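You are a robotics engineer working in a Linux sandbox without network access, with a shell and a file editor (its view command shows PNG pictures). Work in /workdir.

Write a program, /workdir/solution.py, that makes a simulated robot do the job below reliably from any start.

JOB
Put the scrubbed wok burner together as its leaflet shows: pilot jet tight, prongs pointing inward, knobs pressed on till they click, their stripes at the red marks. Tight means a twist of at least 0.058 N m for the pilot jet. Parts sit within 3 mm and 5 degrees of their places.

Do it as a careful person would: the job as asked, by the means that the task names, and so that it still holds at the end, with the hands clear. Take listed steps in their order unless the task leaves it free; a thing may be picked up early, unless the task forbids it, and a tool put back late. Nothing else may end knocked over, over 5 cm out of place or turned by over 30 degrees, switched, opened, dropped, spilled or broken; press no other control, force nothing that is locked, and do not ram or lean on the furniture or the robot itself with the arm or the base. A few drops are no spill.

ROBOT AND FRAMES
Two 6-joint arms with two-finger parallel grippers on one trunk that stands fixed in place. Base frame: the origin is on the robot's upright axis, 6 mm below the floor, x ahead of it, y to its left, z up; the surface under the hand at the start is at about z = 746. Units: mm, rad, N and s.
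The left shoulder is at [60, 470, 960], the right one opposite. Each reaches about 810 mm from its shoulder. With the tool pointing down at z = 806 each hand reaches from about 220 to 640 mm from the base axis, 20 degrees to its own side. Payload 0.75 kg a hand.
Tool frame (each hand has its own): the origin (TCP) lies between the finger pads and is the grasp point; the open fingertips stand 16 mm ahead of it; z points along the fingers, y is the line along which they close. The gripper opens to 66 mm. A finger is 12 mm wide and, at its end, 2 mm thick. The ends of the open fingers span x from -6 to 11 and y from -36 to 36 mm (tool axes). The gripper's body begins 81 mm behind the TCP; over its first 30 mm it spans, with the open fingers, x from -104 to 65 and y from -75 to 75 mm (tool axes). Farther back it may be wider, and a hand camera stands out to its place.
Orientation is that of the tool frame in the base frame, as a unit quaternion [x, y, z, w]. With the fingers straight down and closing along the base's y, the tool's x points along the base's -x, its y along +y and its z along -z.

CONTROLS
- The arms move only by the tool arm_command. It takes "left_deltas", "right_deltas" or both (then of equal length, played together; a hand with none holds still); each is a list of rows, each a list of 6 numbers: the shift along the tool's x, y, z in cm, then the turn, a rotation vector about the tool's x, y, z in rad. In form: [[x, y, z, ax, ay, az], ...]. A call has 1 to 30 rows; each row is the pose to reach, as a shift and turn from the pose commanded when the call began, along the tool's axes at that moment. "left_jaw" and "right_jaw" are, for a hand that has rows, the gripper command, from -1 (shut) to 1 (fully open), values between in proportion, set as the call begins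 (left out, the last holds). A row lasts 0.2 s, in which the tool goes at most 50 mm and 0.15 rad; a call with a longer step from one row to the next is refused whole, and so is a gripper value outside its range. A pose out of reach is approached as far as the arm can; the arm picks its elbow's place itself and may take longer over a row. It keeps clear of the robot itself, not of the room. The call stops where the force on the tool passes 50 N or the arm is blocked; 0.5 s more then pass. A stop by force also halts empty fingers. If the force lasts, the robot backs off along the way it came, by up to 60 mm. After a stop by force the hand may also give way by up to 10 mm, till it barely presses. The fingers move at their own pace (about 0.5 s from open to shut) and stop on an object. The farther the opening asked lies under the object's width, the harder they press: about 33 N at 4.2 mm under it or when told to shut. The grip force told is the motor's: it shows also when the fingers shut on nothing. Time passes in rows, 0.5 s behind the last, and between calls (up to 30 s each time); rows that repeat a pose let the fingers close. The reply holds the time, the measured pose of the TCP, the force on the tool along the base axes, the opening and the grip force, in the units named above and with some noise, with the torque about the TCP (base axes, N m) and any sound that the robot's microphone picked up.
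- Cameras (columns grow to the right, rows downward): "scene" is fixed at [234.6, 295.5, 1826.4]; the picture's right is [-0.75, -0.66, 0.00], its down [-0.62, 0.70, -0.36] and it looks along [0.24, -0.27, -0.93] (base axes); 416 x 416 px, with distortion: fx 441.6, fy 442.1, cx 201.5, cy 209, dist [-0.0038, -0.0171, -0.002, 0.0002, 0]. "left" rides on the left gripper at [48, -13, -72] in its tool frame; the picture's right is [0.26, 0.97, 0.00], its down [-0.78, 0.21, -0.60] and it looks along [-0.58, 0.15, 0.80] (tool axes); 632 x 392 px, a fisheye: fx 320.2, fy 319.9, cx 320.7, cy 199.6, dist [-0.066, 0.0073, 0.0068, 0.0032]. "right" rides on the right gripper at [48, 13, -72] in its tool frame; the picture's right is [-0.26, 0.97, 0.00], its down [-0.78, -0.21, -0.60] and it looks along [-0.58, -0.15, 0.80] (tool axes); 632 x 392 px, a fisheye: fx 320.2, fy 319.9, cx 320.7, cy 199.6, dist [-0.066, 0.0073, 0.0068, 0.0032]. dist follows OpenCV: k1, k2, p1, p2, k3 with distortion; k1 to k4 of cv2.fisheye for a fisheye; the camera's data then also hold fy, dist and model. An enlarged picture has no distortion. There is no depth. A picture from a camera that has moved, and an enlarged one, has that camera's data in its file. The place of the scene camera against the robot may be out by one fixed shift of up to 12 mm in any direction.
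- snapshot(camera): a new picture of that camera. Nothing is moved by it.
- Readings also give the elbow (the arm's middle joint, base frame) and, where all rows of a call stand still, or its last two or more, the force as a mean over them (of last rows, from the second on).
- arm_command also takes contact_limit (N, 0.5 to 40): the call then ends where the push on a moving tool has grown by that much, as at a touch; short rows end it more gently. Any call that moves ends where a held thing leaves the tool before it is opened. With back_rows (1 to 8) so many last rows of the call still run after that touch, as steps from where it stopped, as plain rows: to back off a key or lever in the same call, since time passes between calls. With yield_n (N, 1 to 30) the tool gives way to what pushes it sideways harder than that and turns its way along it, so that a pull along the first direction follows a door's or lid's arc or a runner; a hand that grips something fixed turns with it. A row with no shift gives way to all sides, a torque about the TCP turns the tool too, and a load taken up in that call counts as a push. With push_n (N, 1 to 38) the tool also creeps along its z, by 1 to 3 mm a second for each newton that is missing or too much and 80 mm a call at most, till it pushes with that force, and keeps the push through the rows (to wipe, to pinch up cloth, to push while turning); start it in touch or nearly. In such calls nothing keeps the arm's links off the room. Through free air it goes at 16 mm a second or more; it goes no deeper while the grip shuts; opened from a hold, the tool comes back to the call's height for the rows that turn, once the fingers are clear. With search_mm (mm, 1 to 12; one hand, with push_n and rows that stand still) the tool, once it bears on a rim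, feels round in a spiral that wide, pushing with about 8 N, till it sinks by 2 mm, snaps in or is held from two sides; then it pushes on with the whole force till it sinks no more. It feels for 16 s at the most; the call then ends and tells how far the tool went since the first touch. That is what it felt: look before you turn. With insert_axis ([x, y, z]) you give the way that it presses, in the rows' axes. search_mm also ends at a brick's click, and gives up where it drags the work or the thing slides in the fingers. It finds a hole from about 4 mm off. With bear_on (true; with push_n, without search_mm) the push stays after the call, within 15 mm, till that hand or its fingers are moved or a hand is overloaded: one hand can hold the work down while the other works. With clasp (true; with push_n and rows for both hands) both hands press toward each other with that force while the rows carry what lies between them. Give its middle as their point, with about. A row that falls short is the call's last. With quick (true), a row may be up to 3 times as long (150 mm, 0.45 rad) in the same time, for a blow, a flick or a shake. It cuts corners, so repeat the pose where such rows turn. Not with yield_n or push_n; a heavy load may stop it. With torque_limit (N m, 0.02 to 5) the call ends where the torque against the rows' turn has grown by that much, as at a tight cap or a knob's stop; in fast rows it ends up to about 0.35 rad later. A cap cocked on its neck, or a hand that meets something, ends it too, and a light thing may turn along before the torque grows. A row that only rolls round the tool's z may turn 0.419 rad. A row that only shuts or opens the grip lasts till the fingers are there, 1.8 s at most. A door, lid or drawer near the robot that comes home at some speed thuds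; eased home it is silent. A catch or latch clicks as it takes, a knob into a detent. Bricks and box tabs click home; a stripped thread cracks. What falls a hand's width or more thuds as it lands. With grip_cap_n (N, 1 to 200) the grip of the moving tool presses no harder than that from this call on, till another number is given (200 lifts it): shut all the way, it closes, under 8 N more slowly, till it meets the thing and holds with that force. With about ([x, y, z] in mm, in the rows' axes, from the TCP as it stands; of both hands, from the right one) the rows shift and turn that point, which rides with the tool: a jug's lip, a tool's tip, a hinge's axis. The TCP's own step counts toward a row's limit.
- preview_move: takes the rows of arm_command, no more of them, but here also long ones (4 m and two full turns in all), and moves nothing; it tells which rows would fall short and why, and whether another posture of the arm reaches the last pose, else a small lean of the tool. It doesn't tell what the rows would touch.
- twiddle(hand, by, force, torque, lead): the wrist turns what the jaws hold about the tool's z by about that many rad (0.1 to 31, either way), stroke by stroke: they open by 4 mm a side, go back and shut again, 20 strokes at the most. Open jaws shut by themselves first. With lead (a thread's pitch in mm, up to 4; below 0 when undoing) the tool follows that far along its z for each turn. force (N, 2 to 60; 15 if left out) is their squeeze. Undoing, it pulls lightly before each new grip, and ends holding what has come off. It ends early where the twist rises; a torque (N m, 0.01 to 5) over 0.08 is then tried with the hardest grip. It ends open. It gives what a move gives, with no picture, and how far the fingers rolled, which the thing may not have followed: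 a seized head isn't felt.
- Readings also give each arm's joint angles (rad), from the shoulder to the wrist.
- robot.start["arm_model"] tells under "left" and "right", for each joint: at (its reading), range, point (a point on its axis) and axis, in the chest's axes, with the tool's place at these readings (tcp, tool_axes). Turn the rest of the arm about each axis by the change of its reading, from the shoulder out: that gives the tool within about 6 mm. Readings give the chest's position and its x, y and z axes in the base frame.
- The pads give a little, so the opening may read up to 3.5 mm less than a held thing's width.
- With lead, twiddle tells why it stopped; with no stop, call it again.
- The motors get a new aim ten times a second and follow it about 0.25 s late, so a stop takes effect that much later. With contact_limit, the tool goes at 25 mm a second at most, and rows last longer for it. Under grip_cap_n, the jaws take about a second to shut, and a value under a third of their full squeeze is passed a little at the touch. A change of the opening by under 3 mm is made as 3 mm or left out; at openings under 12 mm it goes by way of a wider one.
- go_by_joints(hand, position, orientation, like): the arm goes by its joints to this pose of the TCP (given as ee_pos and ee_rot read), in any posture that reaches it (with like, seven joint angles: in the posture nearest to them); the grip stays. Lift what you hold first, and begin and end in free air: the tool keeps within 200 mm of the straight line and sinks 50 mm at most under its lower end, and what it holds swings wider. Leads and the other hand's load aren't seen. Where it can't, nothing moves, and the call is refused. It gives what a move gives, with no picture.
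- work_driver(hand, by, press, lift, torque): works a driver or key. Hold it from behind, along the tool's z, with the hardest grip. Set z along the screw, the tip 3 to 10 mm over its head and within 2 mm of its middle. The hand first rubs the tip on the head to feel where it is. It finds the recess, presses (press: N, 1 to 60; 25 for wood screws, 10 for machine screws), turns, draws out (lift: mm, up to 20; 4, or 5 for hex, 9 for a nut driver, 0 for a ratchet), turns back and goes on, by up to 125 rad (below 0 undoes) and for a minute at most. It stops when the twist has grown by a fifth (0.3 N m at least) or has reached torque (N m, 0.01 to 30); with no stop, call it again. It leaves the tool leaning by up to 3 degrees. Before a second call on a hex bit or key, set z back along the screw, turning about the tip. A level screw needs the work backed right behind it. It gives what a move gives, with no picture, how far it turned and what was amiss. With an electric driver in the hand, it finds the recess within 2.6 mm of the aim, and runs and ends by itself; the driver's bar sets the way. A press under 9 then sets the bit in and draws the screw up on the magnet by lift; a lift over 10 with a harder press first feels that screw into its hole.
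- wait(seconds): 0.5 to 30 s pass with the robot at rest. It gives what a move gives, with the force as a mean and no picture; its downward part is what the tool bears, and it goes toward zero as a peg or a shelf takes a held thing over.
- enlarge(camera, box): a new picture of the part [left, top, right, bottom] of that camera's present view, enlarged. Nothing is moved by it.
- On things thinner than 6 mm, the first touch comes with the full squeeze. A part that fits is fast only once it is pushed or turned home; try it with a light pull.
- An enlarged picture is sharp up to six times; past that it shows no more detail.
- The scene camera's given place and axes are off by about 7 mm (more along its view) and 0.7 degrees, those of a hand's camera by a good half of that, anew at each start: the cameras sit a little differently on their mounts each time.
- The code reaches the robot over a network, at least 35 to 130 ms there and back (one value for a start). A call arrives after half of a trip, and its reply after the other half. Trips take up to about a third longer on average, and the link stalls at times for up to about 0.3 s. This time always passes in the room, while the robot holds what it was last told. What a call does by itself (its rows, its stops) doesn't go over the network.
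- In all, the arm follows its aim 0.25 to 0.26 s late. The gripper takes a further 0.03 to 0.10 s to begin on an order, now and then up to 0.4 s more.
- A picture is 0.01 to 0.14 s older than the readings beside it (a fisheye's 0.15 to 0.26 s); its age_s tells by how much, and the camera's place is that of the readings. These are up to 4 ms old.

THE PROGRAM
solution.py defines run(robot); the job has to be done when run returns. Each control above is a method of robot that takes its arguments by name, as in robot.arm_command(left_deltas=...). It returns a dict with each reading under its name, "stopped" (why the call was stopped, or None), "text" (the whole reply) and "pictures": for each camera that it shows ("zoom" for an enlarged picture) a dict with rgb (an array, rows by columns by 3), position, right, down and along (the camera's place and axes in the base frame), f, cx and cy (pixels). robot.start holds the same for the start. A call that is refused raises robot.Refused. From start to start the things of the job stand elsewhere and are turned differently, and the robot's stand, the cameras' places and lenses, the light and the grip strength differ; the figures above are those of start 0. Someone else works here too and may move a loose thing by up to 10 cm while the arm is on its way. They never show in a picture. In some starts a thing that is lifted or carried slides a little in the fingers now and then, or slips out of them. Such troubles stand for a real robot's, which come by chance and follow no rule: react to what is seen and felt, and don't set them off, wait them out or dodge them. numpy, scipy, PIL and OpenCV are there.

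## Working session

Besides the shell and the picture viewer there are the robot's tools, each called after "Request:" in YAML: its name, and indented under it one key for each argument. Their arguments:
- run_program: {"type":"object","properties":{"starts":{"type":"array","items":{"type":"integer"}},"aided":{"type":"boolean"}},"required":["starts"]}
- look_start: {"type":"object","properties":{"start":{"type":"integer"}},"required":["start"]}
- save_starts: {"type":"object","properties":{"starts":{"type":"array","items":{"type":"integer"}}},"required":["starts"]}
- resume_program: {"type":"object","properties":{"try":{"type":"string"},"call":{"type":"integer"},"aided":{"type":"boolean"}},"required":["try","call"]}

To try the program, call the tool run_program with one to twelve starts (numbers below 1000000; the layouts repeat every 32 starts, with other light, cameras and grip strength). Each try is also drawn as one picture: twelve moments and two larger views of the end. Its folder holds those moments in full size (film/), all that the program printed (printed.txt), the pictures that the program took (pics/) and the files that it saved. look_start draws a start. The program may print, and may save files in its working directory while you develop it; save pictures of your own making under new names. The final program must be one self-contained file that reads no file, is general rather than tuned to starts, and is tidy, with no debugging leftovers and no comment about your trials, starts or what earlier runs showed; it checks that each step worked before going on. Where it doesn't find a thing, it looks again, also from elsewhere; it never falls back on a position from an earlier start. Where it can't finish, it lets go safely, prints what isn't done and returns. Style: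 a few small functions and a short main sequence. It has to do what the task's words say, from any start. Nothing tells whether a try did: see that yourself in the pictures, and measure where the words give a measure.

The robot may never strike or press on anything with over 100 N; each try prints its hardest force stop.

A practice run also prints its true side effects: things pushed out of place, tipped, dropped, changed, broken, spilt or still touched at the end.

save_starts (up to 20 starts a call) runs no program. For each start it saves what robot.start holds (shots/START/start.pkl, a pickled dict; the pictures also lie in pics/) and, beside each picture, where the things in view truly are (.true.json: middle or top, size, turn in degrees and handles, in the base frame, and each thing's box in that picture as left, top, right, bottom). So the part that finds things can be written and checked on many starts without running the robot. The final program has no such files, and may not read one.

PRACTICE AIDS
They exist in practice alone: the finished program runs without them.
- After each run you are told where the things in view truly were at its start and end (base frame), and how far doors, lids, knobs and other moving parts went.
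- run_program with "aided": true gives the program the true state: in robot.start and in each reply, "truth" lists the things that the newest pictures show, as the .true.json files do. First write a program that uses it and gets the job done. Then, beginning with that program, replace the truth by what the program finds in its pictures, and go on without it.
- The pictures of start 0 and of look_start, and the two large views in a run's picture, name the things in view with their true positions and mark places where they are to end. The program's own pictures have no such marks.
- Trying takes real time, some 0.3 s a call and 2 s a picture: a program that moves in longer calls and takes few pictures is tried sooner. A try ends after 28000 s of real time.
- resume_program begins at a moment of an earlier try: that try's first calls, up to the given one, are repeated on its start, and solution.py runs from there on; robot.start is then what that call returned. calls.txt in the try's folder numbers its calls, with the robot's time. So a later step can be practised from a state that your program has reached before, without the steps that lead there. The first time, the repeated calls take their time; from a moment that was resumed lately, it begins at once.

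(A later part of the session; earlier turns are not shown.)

Request:
run_program:
  starts: [232,233,234,235,236,237,238,239,240,241,242,243]

```text
start 232: the program ran to its end; ended at 1885 s after 1257 calls; force stops 0; side effects: none; picture: runs/055_start232/film.png
truly, at the start (base frame, mm): inner burner middle [520.0, -137.0, 763.0], turned 120.0 degrees; flame crown middle [696.0, -161.0, 755.0], turned 90.0 degrees; burner ring middle [745.0, -261.0, 760.0], turned -8.0 degrees; flame ring middle [593.0, -264.0, 751.0], turned -87.0 degrees; wind guard middle [661.0, 291.0, 766.0], turned 92.0 degrees; wok prong middle [480.0, 356.0, 784.0], turned -87.0 degrees; wok prong middle [482.0, 304.0, 784.0], turned -87.0 degrees; wok prong middle [485.0, 252.0, 784.0], turned -87.0 degrees; wok prong middle [487.0, 200.0, 784.0], turned -87.0 degrees; pilot jet middle [422.0, -57.0, 739.0], turned -133.0 degrees; gas knob middle [415.0, -247.0, 746.0], turned 22.0 degrees; gas knob middle [463.0, -306.0, 758.0], turned -74.0 degrees; wok burner body middle [606.0, 27.0, 775.0], turned -87.0 degrees; burner board middle [613.0, 27.0, 744.0], turned -87.0 degrees
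truly, at the end (base frame, mm): inner burner middle [590.0, 16.0, 808.0], turned 83.0 degrees; flame crown middle [590.0, 15.0, 832.0], turned 141.0 degrees; burner ring middle [590.0, 18.0, 805.0], turned -34.0 degrees; flame ring middle [589.0, 17.0, 822.0], turned -140.0 degrees; wind guard middle [589.0, 16.0, 811.0], turned 114.0 degrees; wok prong middle [531.0, -42.0, 829.0], turned -45.0 degrees; wok prong middle [649.0, 75.0, 829.0], turned 135.0 degrees; wok prong middle [531.0, 76.0, 829.0], turned -135.0 degrees; wok prong middle [648.0, -42.0, 829.0], turned 44.0 degrees; pilot jet middle [525.0, 17.0, 811.0], turned -179.0 degrees; gas knob middle [459.0, 67.0, 807.0], turned -91.0 degrees; gas knob middle [458.0, -33.0, 807.0], turned -89.0 degrees; staff t-shirt middle [537.0, 557.0, 775.0], its own corners (two of the hem, then the upper outer ends) [[443.0, 543.0, 736.0], [546.0, 576.0, 733.0], [463.0, 424.0, 743.0], [464.0, 613.0, 732.0]], the middle of its top edge [649.0, 530.0, 736.0], 12% lying open

start 233: the program ran to its end; ended at 1714 s after 1196 calls; force stops 0; side effects: none; picture: runs/055_start233/film.png
truly, at the start (base frame, mm): inner burner middle [540.0, -154.0, 781.0], turned 16.0 degrees; flame crown middle [610.0, -137.0, 772.0], turned -164.0 degrees; burner ring middle [674.0, -284.0, 777.0], turned -97.0 degrees; flame ring middle [540.0, -268.0, 769.0], turned -97.0 degrees; wind guard middle [661.0, 243.0, 784.0], turned 169.0 degrees; wok prong middle [534.0, 362.0, 802.0], turned -97.0 degrees; wok prong middle [528.0, 311.0, 802.0], turned -97.0 degrees; wok prong middle [521.0, 259.0, 802.0], turned -97.0 degrees; wok prong middle [515.0, 208.0, 802.0], turned -97.0 degrees; pilot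 jet middle [397.0, -162.0, 755.0], turned -152.0 degrees; gas knob middle [397.0, -228.0, 771.0], turned 42.0 degrees; gas knob middle [379.0, -302.0, 764.0], turned -69.0 degrees; wok burner body middle [602.0, 17.0, 792.0], turned -97.0 degrees
truly, at the end (base frame, mm): inner burner middle [591.0, 15.0, 826.0], turned 176.0 degrees; flame crown middle [592.0, 14.0, 849.0], turned 31.0 degrees; burner ring middle [591.0, 16.0, 822.0], turned 53.0 degrees; flame ring middle [592.0, 16.0, 840.0], turned 177.0 degrees; wind guard middle [593.0, 14.0, 829.0], turned 114.0 degrees; wok prong middle [527.0, -37.0, 847.0], turned -51.0 degrees; wok prong middle [657.0, 68.0, 847.0], turned 129.0 degrees; wok prong middle [538.0, 80.0, 847.0], turned -142.0 degrees; wok prong middle [645.0, -49.0, 847.0], turned 39.0 degrees; pilot jet middle [528.0, 22.0, 829.0], turned 38.0 degrees; gas knob middle [456.0, -21.0, 825.0], turned -96.0 degrees; gas knob middle [466.0, 79.0, 825.0], turned -97.0 degrees

start 234: the program ran to its end; ended at 1495 s after 1083 calls; force stops 0; side effects: none; picture: runs/055_start234/film.png
truly, at the start (base frame, mm): inner burner middle [480.0, -112.0, 764.0], turned -89.0 degrees; flame crown middle [540.0, -132.0, 756.0], turned 176.0 degrees; burner ring middle [690.0, -277.0, 760.0], turned 110.0 degrees; flame ring middle [501.0, -245.0, 752.0], turned 76.0 degrees; wind guard middle [653.0, 321.0, 767.0], turned -95.0 degrees; wok prong middle [472.0, 423.0, 785.0], turned -95.0 degrees; wok prong middle [467.0, 371.0, 785.0], turned -95.0 degrees; wok prong middle [463.0, 319.0, 785.0], turned -95.0 degrees; wok prong middle [458.0, 267.0, 785.0], turned -95.0 degrees; pilot jet middle [402.0, -109.0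, 752.0], turned 168.0 degrees; gas knob middle [313.0, -151.0, 747.0], turned -75.0 degrees; gas knob middle [411.0, -187.0, 759.0], turned 91.0 degrees; wok burner body middle [552.0, 79.0, 776.0], turned -95.0 degrees; burner board middle [559.0, 79.0, 745.0], turned -95.0 degrees
truly, at the end (base frame, mm): inner burner middle [568.0, 78.0, 809.0], turned -108.0 degrees; flame crown middle [568.0, 77.0, 833.0], turned -68.0 degrees; burner ring middle [569.0, 80.0, 806.0], turned -92.0 degrees; flame ring middle [568.0, 78.0, 823.0], turned 114.0 degrees; wind guard middle [569.0, 78.0, 812.0], turned -158.0 degrees; wok prong middle [515.0, 143.0, 830.0], turned -141.0 degrees; wok prong middle [622.0, 14.0, 830.0], turned 40.0 degrees; wok prong middle [503.0, 25.0, 830.0], turned -50.0 degrees; wok prong middle [632.0, 132.0, 830.0], turned 129.0 degrees; pilot jet middle [504.0, 85.0, 812.0], turned -139.0 degrees; gas knob middle [442.0, 140.0, 808.0], turned -95.0 degrees; gas knob middle [433.0, 41.0, 808.0], turned -96.0 degrees; staff t-shirt middle [556.0, 614.0, 776.0], its own corners (two of the hem, then the upper outer ends) [[461.0, 613.0, 737.0], [568.0, 632.0, 734.0], [464.0, 492.0, 744.0], [492.0, 679.0, 733.0]], the middle of its top edge [663.0, 571.0, 737.0], 12% lying open; folded staff t-shirt middle [412.0, 886.0, 762.0], turned -94.0 degrees; folded staff t-shirt middle [406.0, 880.0, 742.0], turned -96.0 degrees

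start 235: the program ran to its end; ended at 1207 s after 859 calls; force stops 0; side effects: none; picture: runs/055_start235/film.png
truly, at the start (base frame, mm): inner burner middle [495.0, -215.0, 775.0], turned -94.0 degrees; flame crown middle [631.0, -255.0, 766.0], turned -71.0 degrees; burner ring middle [666.0, -399.0, 771.0], turned -23.0 degrees; flame ring middle [510.0, -428.0, 761.0], turned -13.0 degrees; wind guard middle [591.0, 196.0, 778.0], turned 169.0 degrees; wok prong middle [459.0, 289.0, 796.0], turned -94.0 degrees; wok prong middle [455.0, 237.0, 796.0], turned -94.0 degrees; wok prong middle [451.0, 185.0, 796.0], turned -94.0 degrees; wok prong middle [448.0, 133.0, 796.0], turned -94.0 degrees; pilot jet middle [379.0, -174.0, 762.0], turned -170.0 degrees; gas knob middle [375.0, -223.0, 770.0], turned -29.0 degrees; gas knob middle [442.0, -311.0, 770.0], turned -94.0 degrees; wok burner body middle [544.0, -54.0, 786.0], turned -94.0 degrees; burner board middle [552.0, -54.0, 756.0], turned -94.0 degrees
truly, at the end (base frame, mm): inner burner middle [546.0, -38.0, 820.0], turned 174.0 degrees; flame crown middle [546.0, -37.0, 843.0], turned -113.0 degrees; burner ring middle [546.0, -40.0, 816.0], turned 64.0 degrees; flame ring middle [546.0, -40.0, 834.0], turned 153.0 degrees; wind guard middle [547.0, -38.0, 823.0], turned -147.0 degrees; wok prong middle [490.0, 23.0, 841.0], turned -138.0 degrees; wok prong middle [608.0, 17.0, 841.0], turned 132.0 degrees; wok prong middle [484.0, -94.0, 841.0], turned -48.0 degrees; wok prong middle [602.0, -100.0, 841.0], turned 42.0 degrees; pilot jet middle [482.0, -35.0, 823.0], turned -160.0 degrees; gas knob middle [413.0, -81.0, 819.0], turned -92.0 degrees; gas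 knob middle [418.0, 19.0, 819.0], turned -93.0 degrees; folded staff t-shirt middle [391.0, 750.0, 772.0], turned -93.0 degrees; folded staff t-shirt middle [386.0, 745.0, 752.0], turned -96.0 degrees; staff t-shirt middle [539.0, 481.0, 786.0], its own corners (two of the hem, then the upper outer ends) [[445.0, 479.0, 747.0], [551.0, 499.0, 744.0], [450.0, 358.0, 754.0], [474.0, 545.0, 744.0]], the middle of its top edge [648.0, 440.0, 747.0], 12% lying open

start 236: the program ran to its end; ended at 1488 s after 1022 calls; force stops 0; side effects: none; picture: runs/055_start236/film.png
truly, at the start (base frame, mm): inner burner middle [490.0, -103.0, 774.0], turned -93.0 degrees; flame crown middle [568.0, -124.0, 765.0], turned 97.0 degrees; burner ring middle [646.0, -270.0, 770.0], turned -139.0 degrees; flame ring middle [494.0, -228.0, 762.0], turned -93.0 degrees; wind guard middle [626.0, 306.0, 777.0], turned -93.0 degrees; wok prong middle [440.0, 400.0, 795.0], turned -93.0 degrees; wok prong middle [438.0, 348.0, 795.0], turned -93.0 degrees; wok prong middle [435.0, 296.0, 795.0], turned -93.0 degrees; wok prong middle [433.0, 244.0, 795.0], turned -93.0 degrees; pilot jet middle [351.0, -37.0, 749.0], turned -168.0 degrees; gas knob middle [397.0, -169.0, 769.0], turned -93.0 degrees; gas knob middle [388.0, -290.0, 769.0], turned -132.0 degrees; wok burner body middle [535.0, 60.0, 785.0], turned -93.0 degrees; burner board middle [542.0, 60.0, 755.0], turned -93.0 degrees
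truly, at the end (base frame, mm): inner burner middle [548.0, 63.0, 819.0], turned -161.0 degrees; flame crown middle [548.0, 62.0, 842.0], turned -71.0 degrees; burner ring middle [549.0, 65.0, 815.0], turned 41.0 degrees; flame ring middle [549.0, 64.0, 833.0], turned 173.0 degrees; wind guard middle [549.0, 64.0, 822.0], turned -85.0 degrees; wok prong middle [493.0, 127.0, 840.0], turned -140.0 degrees; wok prong middle [603.0, 0.0, 840.0], turned 41.0 degrees; wok prong middle [485.0, 9.0, 840.0], turned -50.0 degrees; wok prong middle [613.0, 118.0, 840.0], turned 131.0 degrees; pilot jet middle [485.0, 68.0, 822.0], turned -85.0 degrees; gas knob middle [414.0, 24.0, 818.0], turned -94.0 degrees; gas knob middle [422.0, 123.0, 818.0], turned -95.0 degrees; staff t-shirt middle [515.0, 594.0, 786.0], its own corners (two of the hem, then the upper outer ends) [[421.0, 589.0, 746.0], [527.0, 613.0, 744.0], [429.0, 468.0, 754.0], [449.0, 657.0, 743.0]], the middle of its top edge [625.0, 556.0, 747.0], 12% lying open

start 237: the program ran to its end; ended at 1574 s after 1043 calls; force stops 0; side effects: none; picture: runs/055_start237/film.png
truly, at the start (base frame, mm): inner burner middle [563.0, -151.0, 776.0], turned 80.0 degrees; flame crown middle [685.0, -154.0, 768.0], turned 46.0 degrees; burner ring middle [743.0, -306.0, 773.0], turned 99.0 degrees; flame ring middle [581.0, -264.0, 764.0], turned -87.0 degrees; wind guard middle [632.0, 301.0, 779.0], turned 106.0 degrees; wok prong middle [467.0, 356.0, 797.0], turned -87.0 degrees; wok prong middle [470.0, 304.0, 797.0], turned -87.0 degrees; wok prong middle [472.0, 252.0, 797.0], turned -87.0 degrees; wok prong middle [475.0, 200.0, 797.0], turned -87.0 degrees; pilot jet middle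 [413.0, -169.0, 751.0], turned -177.0 degrees; gas knob middle [478.0, -214.0, 771.0], turned -87.0 degrees; gas knob middle [403.0, -322.0, 758.0], turned 175.0 degrees; wok burner body middle [594.0, 27.0, 788.0], turned -87.0 degrees; burner board middle [601.0, 27.0, 757.0], turned -87.0 degrees
truly, at the end (base frame, mm): inner burner middle [583.0, 19.0, 821.0], turned 83.0 degrees; flame crown middle [583.0, 18.0, 845.0], turned 60.0 degrees; burner ring middle [584.0, 21.0, 818.0], turned 25.0 degrees; flame ring middle [584.0, 21.0, 835.0], turned 10.0 degrees; wind guard middle [584.0, 19.0, 824.0], turned 24.0 degrees; wok prong middle [524.0, -38.0, 842.0], turned -46.0 degrees; wok prong middle [644.0, 78.0, 842.0], turned 134.0 degrees; wok prong middle [525.0, 81.0, 842.0], turned -136.0 degrees; wok prong middle [641.0, -40.0, 842.0], turned 44.0 degrees; pilot jet middle [519.0, 21.0, 824.0], turned -31.0 degrees; gas knob middle [453.0, 73.0, 820.0], turned -91.0 degrees; gas knob middle [451.0, -27.0, 820.0], turned -91.0 degrees; staff t-shirt middle [523.0, 557.0, 788.0], its own corners (two of the hem, then the upper outer ends) [[430.0, 543.0, 749.0], [533.0, 576.0, 746.0], [450.0, 423.0, 756.0], [451.0, 613.0, 745.0]], the middle of its top edge [636.0, 530.0, 749.0], 12% lying open

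start 238: the program ran to its end; ended at 1470 s after 1045 calls; force stops 0; side effects: none; picture: runs/055_start238/film.png
truly, at the start (base frame, mm): inner burner middle [472.0, -90.0, 770.0], turned -129.0 degrees; flame crown middle [685.0, -108.0, 762.0], turned 162.0 degrees; burner ring middle [696.0, -275.0, 767.0], turned -70.0 degrees; flame ring middle [557.0, -214.0, 758.0], turned -85.0 degrees; wind guard middle [567.0, 350.0, 773.0], turned -89.0 degrees; wok prong middle [416.0, 401.0, 791.0], turned -85.0 degrees; wok prong middle [421.0, 349.0, 791.0], turned -85.0 degrees; wok prong middle [426.0, 297.0, 791.0], turned -85.0 degrees; wok prong middle [431.0, 246.0, 791.0], turned -85.0 degrees; pilot jet middle [387.0, -114.0, 745.0], turned -101.0 degrees; gas knob middle [426.0, -222.0, 765.0], turned 174.0 degrees; gas knob middle [413.0, -299.0, 759.0], turned 22.0 degrees; wok burner body middle [557.0, 78.0, 782.0], turned -85.0 degrees; burner board middle [565.0, 78.0, 751.0], turned -85.0 degrees
truly, at the end (base frame, mm): inner burner middle [572.0, 80.0, 815.0], turned -131.0 degrees; flame crown middle [572.0, 80.0, 839.0], turned 102.0 degrees; burner ring middle [572.0, 83.0, 812.0], turned 50.0 degrees; flame ring middle [572.0, 82.0, 829.0], turned -66.0 degrees; wind guard middle [571.0, 82.0, 818.0], turned -96.0 degrees; wok prong middle [518.0, 18.0, 836.0], turned -40.0 degrees; wok prong middle [508.0, 136.0, 836.0], turned -131.0 degrees; wok prong middle [636.0, 27.0, 836.0], turned 49.0 degrees; wok prong middle [626.0, 145.0, 836.0], turned 139.0 degrees; pilot jet middle [508.0, 77.0, 818.0], turned 104.0 degrees; gas knob middle [437.0, 121.0, 814.0], turned -85.0 degrees; gas knob middle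 [445.0, 21.0, 814.0], turned -84.0 degrees; staff t-shirt middle [463.0, 604.0, 782.0], its own corners (two of the hem, then the upper outer ends) [[371.0, 586.0, 743.0], [472.0, 624.0, 740.0], [396.0, 467.0, 750.0], [389.0, 657.0, 739.0]], the middle of its top edge [577.0, 582.0, 743.0], 12% lying open; folded staff t-shirt middle [273.0, 845.0, 768.0], turned -83.0 degrees; folded staff t-shirt middle [268.0, 838.0, 748.0], turned -86.0 degrees

start 239: the program ran to its end; ended at 1582 s after 1080 calls; force stops 0; side effects: none; picture: runs/055_start239/film.png
truly, at the start (base frame, mm): inner burner middle [525.0, -125.0, 773.0], turned -91.0 degrees; flame crown middle [607.0, -144.0, 764.0], turned 170.0 degrees; burner ring middle [694.0, -336.0, 769.0], turned -141.0 degrees; flame ring middle [534.0, -250.0, 761.0], turned -91.0 degrees; wind guard middle [647.0, 289.0, 776.0], turned -91.0 degrees; wok prong middle [458.0, 376.0, 794.0], turned -91.0 degrees; wok prong middle [457.0, 324.0, 794.0], turned -91.0 degrees; wok prong middle [457.0, 272.0, 794.0], turned -91.0 degrees; wok prong middle [456.0, 220.0, 794.0], turned -91.0 degrees; pilot jet middle [339.0, -165.0, 748.0], turned 133.0 degrees; gas knob middle [411.0, -195.0, 768.0], turned -97.0 degrees; gas knob middle [401.0, -265.0, 768.0], turned -75.0 degrees; wok burner body middle [564.0, 40.0, 784.0], turned -91.0 degrees; burner board middle [572.0, 40.0, 754.0], turned -91.0 degrees
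truly, at the end (base frame, mm): inner burner middle [558.0, 59.0, 818.0], turned 149.0 degrees; flame crown middle [558.0, 59.0, 841.0], turned -42.0 degrees; burner ring middle [558.0, 60.0, 814.0], turned -166.0 degrees; flame ring middle [557.0, 60.0, 832.0], turned 32.0 degrees; wind guard middle [559.0, 59.0, 821.0], turned -82.0 degrees; wok prong middle [498.0, 118.0, 839.0], turned -133.0 degrees; wok prong middle [619.0, 2.0, 839.0], turned 44.0 degrees; wok prong middle [501.0, 0.0, 839.0], turned -44.0 degrees; wok prong middle [617.0, 120.0, 839.0], turned 136.0 degrees; pilot jet middle [495.0, 59.0, 821.0], turned 175.0 degrees; gas knob middle [429.0, 8.0, 817.0], turned -89.0 degrees; gas knob middle [427.0, 108.0, 817.0], turned -88.0 degrees; staff t-shirt middle [526.0, 573.0, 784.0], its own corners (two of the hem, then the upper outer ends) [[432.0, 565.0, 745.0], [537.0, 592.0, 742.0], [445.0, 444.0, 752.0], [458.0, 633.0, 742.0]], the middle of its top edge [637.0, 539.0, 746.0], 12% lying open

start 240: the program ran to its end; ended at 1362 s after 963 calls; force stops 0; side effects: none; picture: runs/055_start240/film.png
truly, at the start (base frame, mm): inner burner middle [494.0, -168.0, 773.0], turned -164.0 degrees; flame crown middle [587.0, -161.0, 764.0], turned 97.0 degrees; burner ring middle [705.0, -319.0, 769.0], turned 147.0 degrees; flame ring middle [533.0, -275.0, 761.0], turned -90.0 degrees; wind guard middle [596.0, 267.0, 776.0], turned -180.0 degrees; wok prong middle [456.0, 351.0, 794.0], turned -90.0 degrees; wok prong middle [456.0, 299.0, 794.0], turned -90.0 degrees; wok prong middle [455.0, 247.0, 794.0], turned -90.0 degrees; wok prong middle [455.0, 195.0, 794.0], turned -90.0 degrees; pilot jet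 middle [367.0, -190.0, 748.0], turned 24.0 degrees; gas knob middle [338.0, -288.0, 756.0], turned 165.0 degrees; gas knob middle [416.0, -335.0, 768.0], turned 93.0 degrees; wok burner body middle [563.0, 15.0, 784.0], turned -90.0 degrees; burner board middle [571.0, 15.0, 754.0], turned -90.0 degrees
truly, at the end (base frame, mm): inner burner middle [581.0, 14.0, 818.0], turned -98.0 degrees; flame crown middle [580.0, 13.0, 841.0], turned 113.0 degrees; burner ring middle [581.0, 16.0, 814.0], turned 80.0 degrees; flame ring middle [582.0, 15.0, 832.0], turned -176.0 degrees; wind guard middle [582.0, 14.0, 821.0], turned -149.0 degrees; wok prong middle [521.0, -43.0, 839.0], turned -45.0 degrees; wok prong middle [522.0, 75.0, 839.0], turned -136.0 degrees; wok prong middle [640.0, -44.0, 839.0], turned 45.0 degrees; wok prong middle [640.0, 74.0, 839.0], turned 134.0 degrees; pilot jet middle [517.0, 16.0, 821.0], turned -171.0 degrees; gas knob middle [450.0, 66.0, 817.0], turned -91.0 degrees; gas knob middle [449.0, -34.0, 817.0], turned -90.0 degrees; staff t-shirt middle [524.0, 548.0, 785.0], its own corners (two of the hem, then the upper outer ends) [[430.0, 540.0, 745.0], [535.0, 567.0, 743.0], [442.0, 419.0, 753.0], [455.0, 608.0, 742.0]], the middle of its top edge [635.0, 515.0, 746.0], 12% lying open

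start 241: the program ran to its end; ended at 1670 s after 1149 calls; force stops 0; side effects: none; picture: runs/055_start241/film.png
truly, at the start (base frame, mm): inner burner middle [540.0, -101.0, 765.0], turned -87.0 degrees; flame crown middle [661.0, -89.0, 757.0], turned 175.0 degrees; burner ring middle [699.0, -267.0, 762.0], turned -170.0 degrees; flame ring middle [556.0, -225.0, 753.0], turned -87.0 degrees; wind guard middle [635.0, 320.0, 768.0], turned -87.0 degrees; wok prong middle [441.0, 394.0, 786.0], turned -87.0 degrees; wok prong middle [444.0, 343.0, 786.0], turned -87.0 degrees; wok prong middle [446.0, 291.0, 786.0], turned -87.0 degrees; wok prong middle [449.0, 239.0, 786.0], turned -87.0 degrees; pilot jet middle [373.0, -87.0, 741.0], turned 72.0 degrees; gas knob middle [406.0, -186.0, 755.0], turned -164.0 degrees; gas knob middle [408.0, -314.0, 754.0], turned 56.0 degrees; wok burner body middle [568.0, 66.0, 777.0], turned -87.0 degrees; burner board middle [576.0, 66.0, 746.0], turned -87.0 degrees
truly, at the end (base frame, mm): inner burner middle [560.0, 86.0, 810.0], turned 133.0 degrees; flame crown middle [560.0, 85.0, 834.0], turned 170.0 degrees; burner ring middle [561.0, 88.0, 807.0], turned -40.0 degrees; flame ring middle [561.0, 87.0, 824.0], turned -81.0 degrees; wind guard middle [562.0, 86.0, 813.0], turned -150.0 degrees; wok prong middle [506.0, 23.0, 831.0], turned -40.0 degrees; wok prong middle [497.0, 141.0, 831.0], turned -131.0 degrees; wok prong middle [625.0, 32.0, 831.0], turned 49.0 degrees; wok prong middle [616.0, 150.0, 831.0], turned 139.0 degrees; pilot jet middle [497.0, 82.0, 813.0], turned -145.0 degrees; gas knob middle [434.0, 27.0, 809.0], turned -85.0 degrees; gas knob middle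 [426.0, 127.0, 809.0], turned -85.0 degrees; staff t-shirt middle [497.0, 595.0, 777.0], its own corners (two of the hem, then the upper outer ends) [[403.0, 581.0, 738.0], [506.0, 615.0, 735.0], [423.0, 462.0, 745.0], [424.0, 651.0, 734.0]], the middle of its top edge [609.0, 569.0, 738.0], 12% lying open

start 242: the program ran to its end; ended at 1209 s after 870 calls; force stops 0; side effects: none; picture: runs/055_start242/film.png
truly, at the start (base frame, mm): inner burner middle [464.0, -200.0, 778.0], turned 83.0 degrees; flame crown middle [662.0, -222.0, 769.0], turned -129.0 degrees; burner ring middle [648.0, -391.0, 774.0], turned -5.0 degrees; flame ring middle [491.0, -335.0, 766.0], turned -94.0 degrees; wind guard middle [632.0, 197.0, 781.0], turned -94.0 degrees; wok prong middle [448.0, 294.0, 799.0], turned -94.0 degrees; wok prong middle [445.0, 242.0, 799.0], turned -94.0 degrees; wok prong middle [441.0, 190.0, 799.0], turned -94.0 degrees; wok prong middle [438.0, 138.0, 799.0], turned -94.0 degrees; pilot jet middle [322.0, -112.0, 753.0], turned -36.0 degrees; gas knob middle [367.0, -236.0, 773.0], turned -1.0 degrees; gas knob middle [330.0, -370.0, 761.0], turned -138.0 degrees; wok burner body middle [537.0, -47.0, 789.0], turned -94.0 degrees; burner board middle [544.0, -48.0, 759.0], turned -94.0 degrees
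truly, at the end (base frame, mm): inner burner middle [554.0, -48.0, 823.0], turned 6.0 degrees; flame crown middle [554.0, -47.0, 846.0], turned -112.0 degrees; burner ring middle [555.0, -49.0, 819.0], turned 86.0 degrees; flame ring middle [555.0, -50.0, 837.0], turned 61.0 degrees; wind guard middle [554.0, -48.0, 826.0], turned -84.0 degrees; wok prong middle [492.0, -104.0, 844.0], turned -49.0 degrees; wok prong middle [499.0, 14.0, 844.0], turned -138.0 degrees; wok prong middle [618.0, 7.0, 844.0], turned 131.0 degrees; wok prong middle [609.0, -111.0, 844.0], turned 42.0 degrees; pilot jet middle [490.0, -45.0, 826.0], turned -180.0 degrees; gas knob middle [426.0, 9.0, 822.0], turned -94.0 degrees; gas knob middle [420.0, -90.0, 822.0], turned -94.0 degrees; staff t-shirt middle [526.0, 487.0, 790.0], its own corners (two of the hem, then the upper outer ends) [[432.0, 484.0, 750.0], [538.0, 505.0, 748.0], [438.0, 363.0, 758.0], [461.0, 551.0, 747.0]], the middle of its top edge [635.0, 447.0, 751.0], 12% lying open

start 243: the program ran to its end; ended at 1343 s after 886 calls; force stops 0; side effects: none; picture: runs/055_start243/film.png
truly, at the start (base frame, mm): inner burner middle [502.0, -146.0, 770.0], turned -94.0 degrees; flame crown middle [657.0, -207.0, 762.0], turned -14.0 degrees; burner ring middle [647.0, -329.0, 767.0], turned 26.0 degrees; flame ring middle [503.0, -271.0, 758.0], turned -94.0 degrees; wind guard middle [647.0, 260.0, 773.0], turned -94.0 degrees; wok prong middle [464.0, 358.0, 791.0], turned -94.0 degrees; wok prong middle [460.0, 306.0, 791.0], turned -94.0 degrees; wok prong middle [457.0, 254.0, 791.0], turned -94.0 degrees; wok prong middle [453.0, 202.0, 791.0], turned -94.0 degrees; pilot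 jet middle [321.0, -85.0, 746.0], turned -84.0 degrees; gas knob middle [333.0, -220.0, 753.0], turned -157.0 degrees; gas knob middle [313.0, -284.0, 753.0], turned 34.0 degrees; wok burner body middle [551.0, 16.0, 782.0], turned -94.0 degrees; burner board middle [558.0, 16.0, 751.0], turned -94.0 degrees
truly, at the end (base frame, mm): inner burner middle [567.0, 17.0, 815.0], turned -155.0 degrees; flame crown middle [567.0, 18.0, 839.0], turned 42.0 degrees; burner ring middle [566.0, 15.0, 812.0], turned -17.0 degrees; flame ring middle [567.0, 16.0, 829.0], turned 13.0 degrees; wind guard middle [566.0, 17.0, 818.0], turned -87.0 degrees; wok prong middle [503.0, -38.0, 836.0], turned -49.0 degrees; wok prong middle [512.0, 79.0, 836.0], turned -139.0 degrees; wok prong middle [621.0, -47.0, 836.0], turned 42.0 degrees; wok prong middle [630.0, 70.0, 836.0], turned 131.0 degrees; pilot jet middle [503.0, 21.0, 818.0], turned 175.0 degrees; gas knob middle [440.0, 76.0, 814.0], turned -95.0 degrees; gas knob middle [432.0, -24.0, 814.0], turned -93.0 degrees; staff t-shirt middle [544.0, 550.0, 782.0], its own corners (two of the hem, then the upper outer ends) [[449.0, 548.0, 743.0], [556.0, 569.0, 740.0], [455.0, 427.0, 750.0], [479.0, 615.0, 739.0]], the middle of its top edge [652.0, 510.0, 743.0], 12% lying open
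```

```bash
cd /workdir; ls runs/055_start232 runs/055_start232/film; head -c 600 runs/055_start232/calls.txt; echo; for d in runs/055_*; do echo $d $(wc -c < $d/printed.txt) $(grep -ci 'stop\|left the' $d/calls.txt); done
```

```text
runs/055_start232:
calls.txt
film
film.png
pics
printed.txt
solution.py

runs/055_start232/film:
00_0s.png
01_63s.png
02_122s.png
03_190s.png
04_308s.png
05_474s.png
06_655s.png
07_854s.png
08_1054s.png
09_1298s.png
10_1602s.png
11_1885s.png
1 1.4 s go_by_joints
2 4.8 s arm_command
3 6.1 s go_by_joints
4 9.5 s arm_command
5 9.6 s enlarge
6 13.0 s enlarge
7 13.1 s enlarge
8 13.2 s enlarge
9 13.4 s enlarge
10 13.6 s enlarge
11 13.7 s enlarge
12 13.8 s enlarge
13 13.9 s enlarge
14 14.3 s enlarge
15 14.7 s enlarge
16 15.4 s enlarge
17 16.0 s enlarge
18 17.7 s enlarge
19 19.6 s enlarge
20 19.9 s enlarge
21 20.2 s enlarge
22 21.7 s enlarge
23 23.1 s enlarge
24 30.7 s arm_command
25 30.8 s snapshot
26 30.9 s enlarge
27 33.2 s arm_command
28 33.3 s snapshot
29 33.4 s enlarge
30 37.8 s arm_command
31 37.9 s snapshot
32 38.0 s enlarge
33 40
runs/055_start232 0 0
runs/055_start233 0 0
runs/055_start234 0 0
runs/055_start235 0 0
runs/055_start236 0 0
runs/055_start237 0 0
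runs/055_start238 0 0
runs/055_start239 0 0
runs/055_start240 0 0
runs/055_start241 0 0
runs/055_start242 0 0
runs/055_start243 0 0
```

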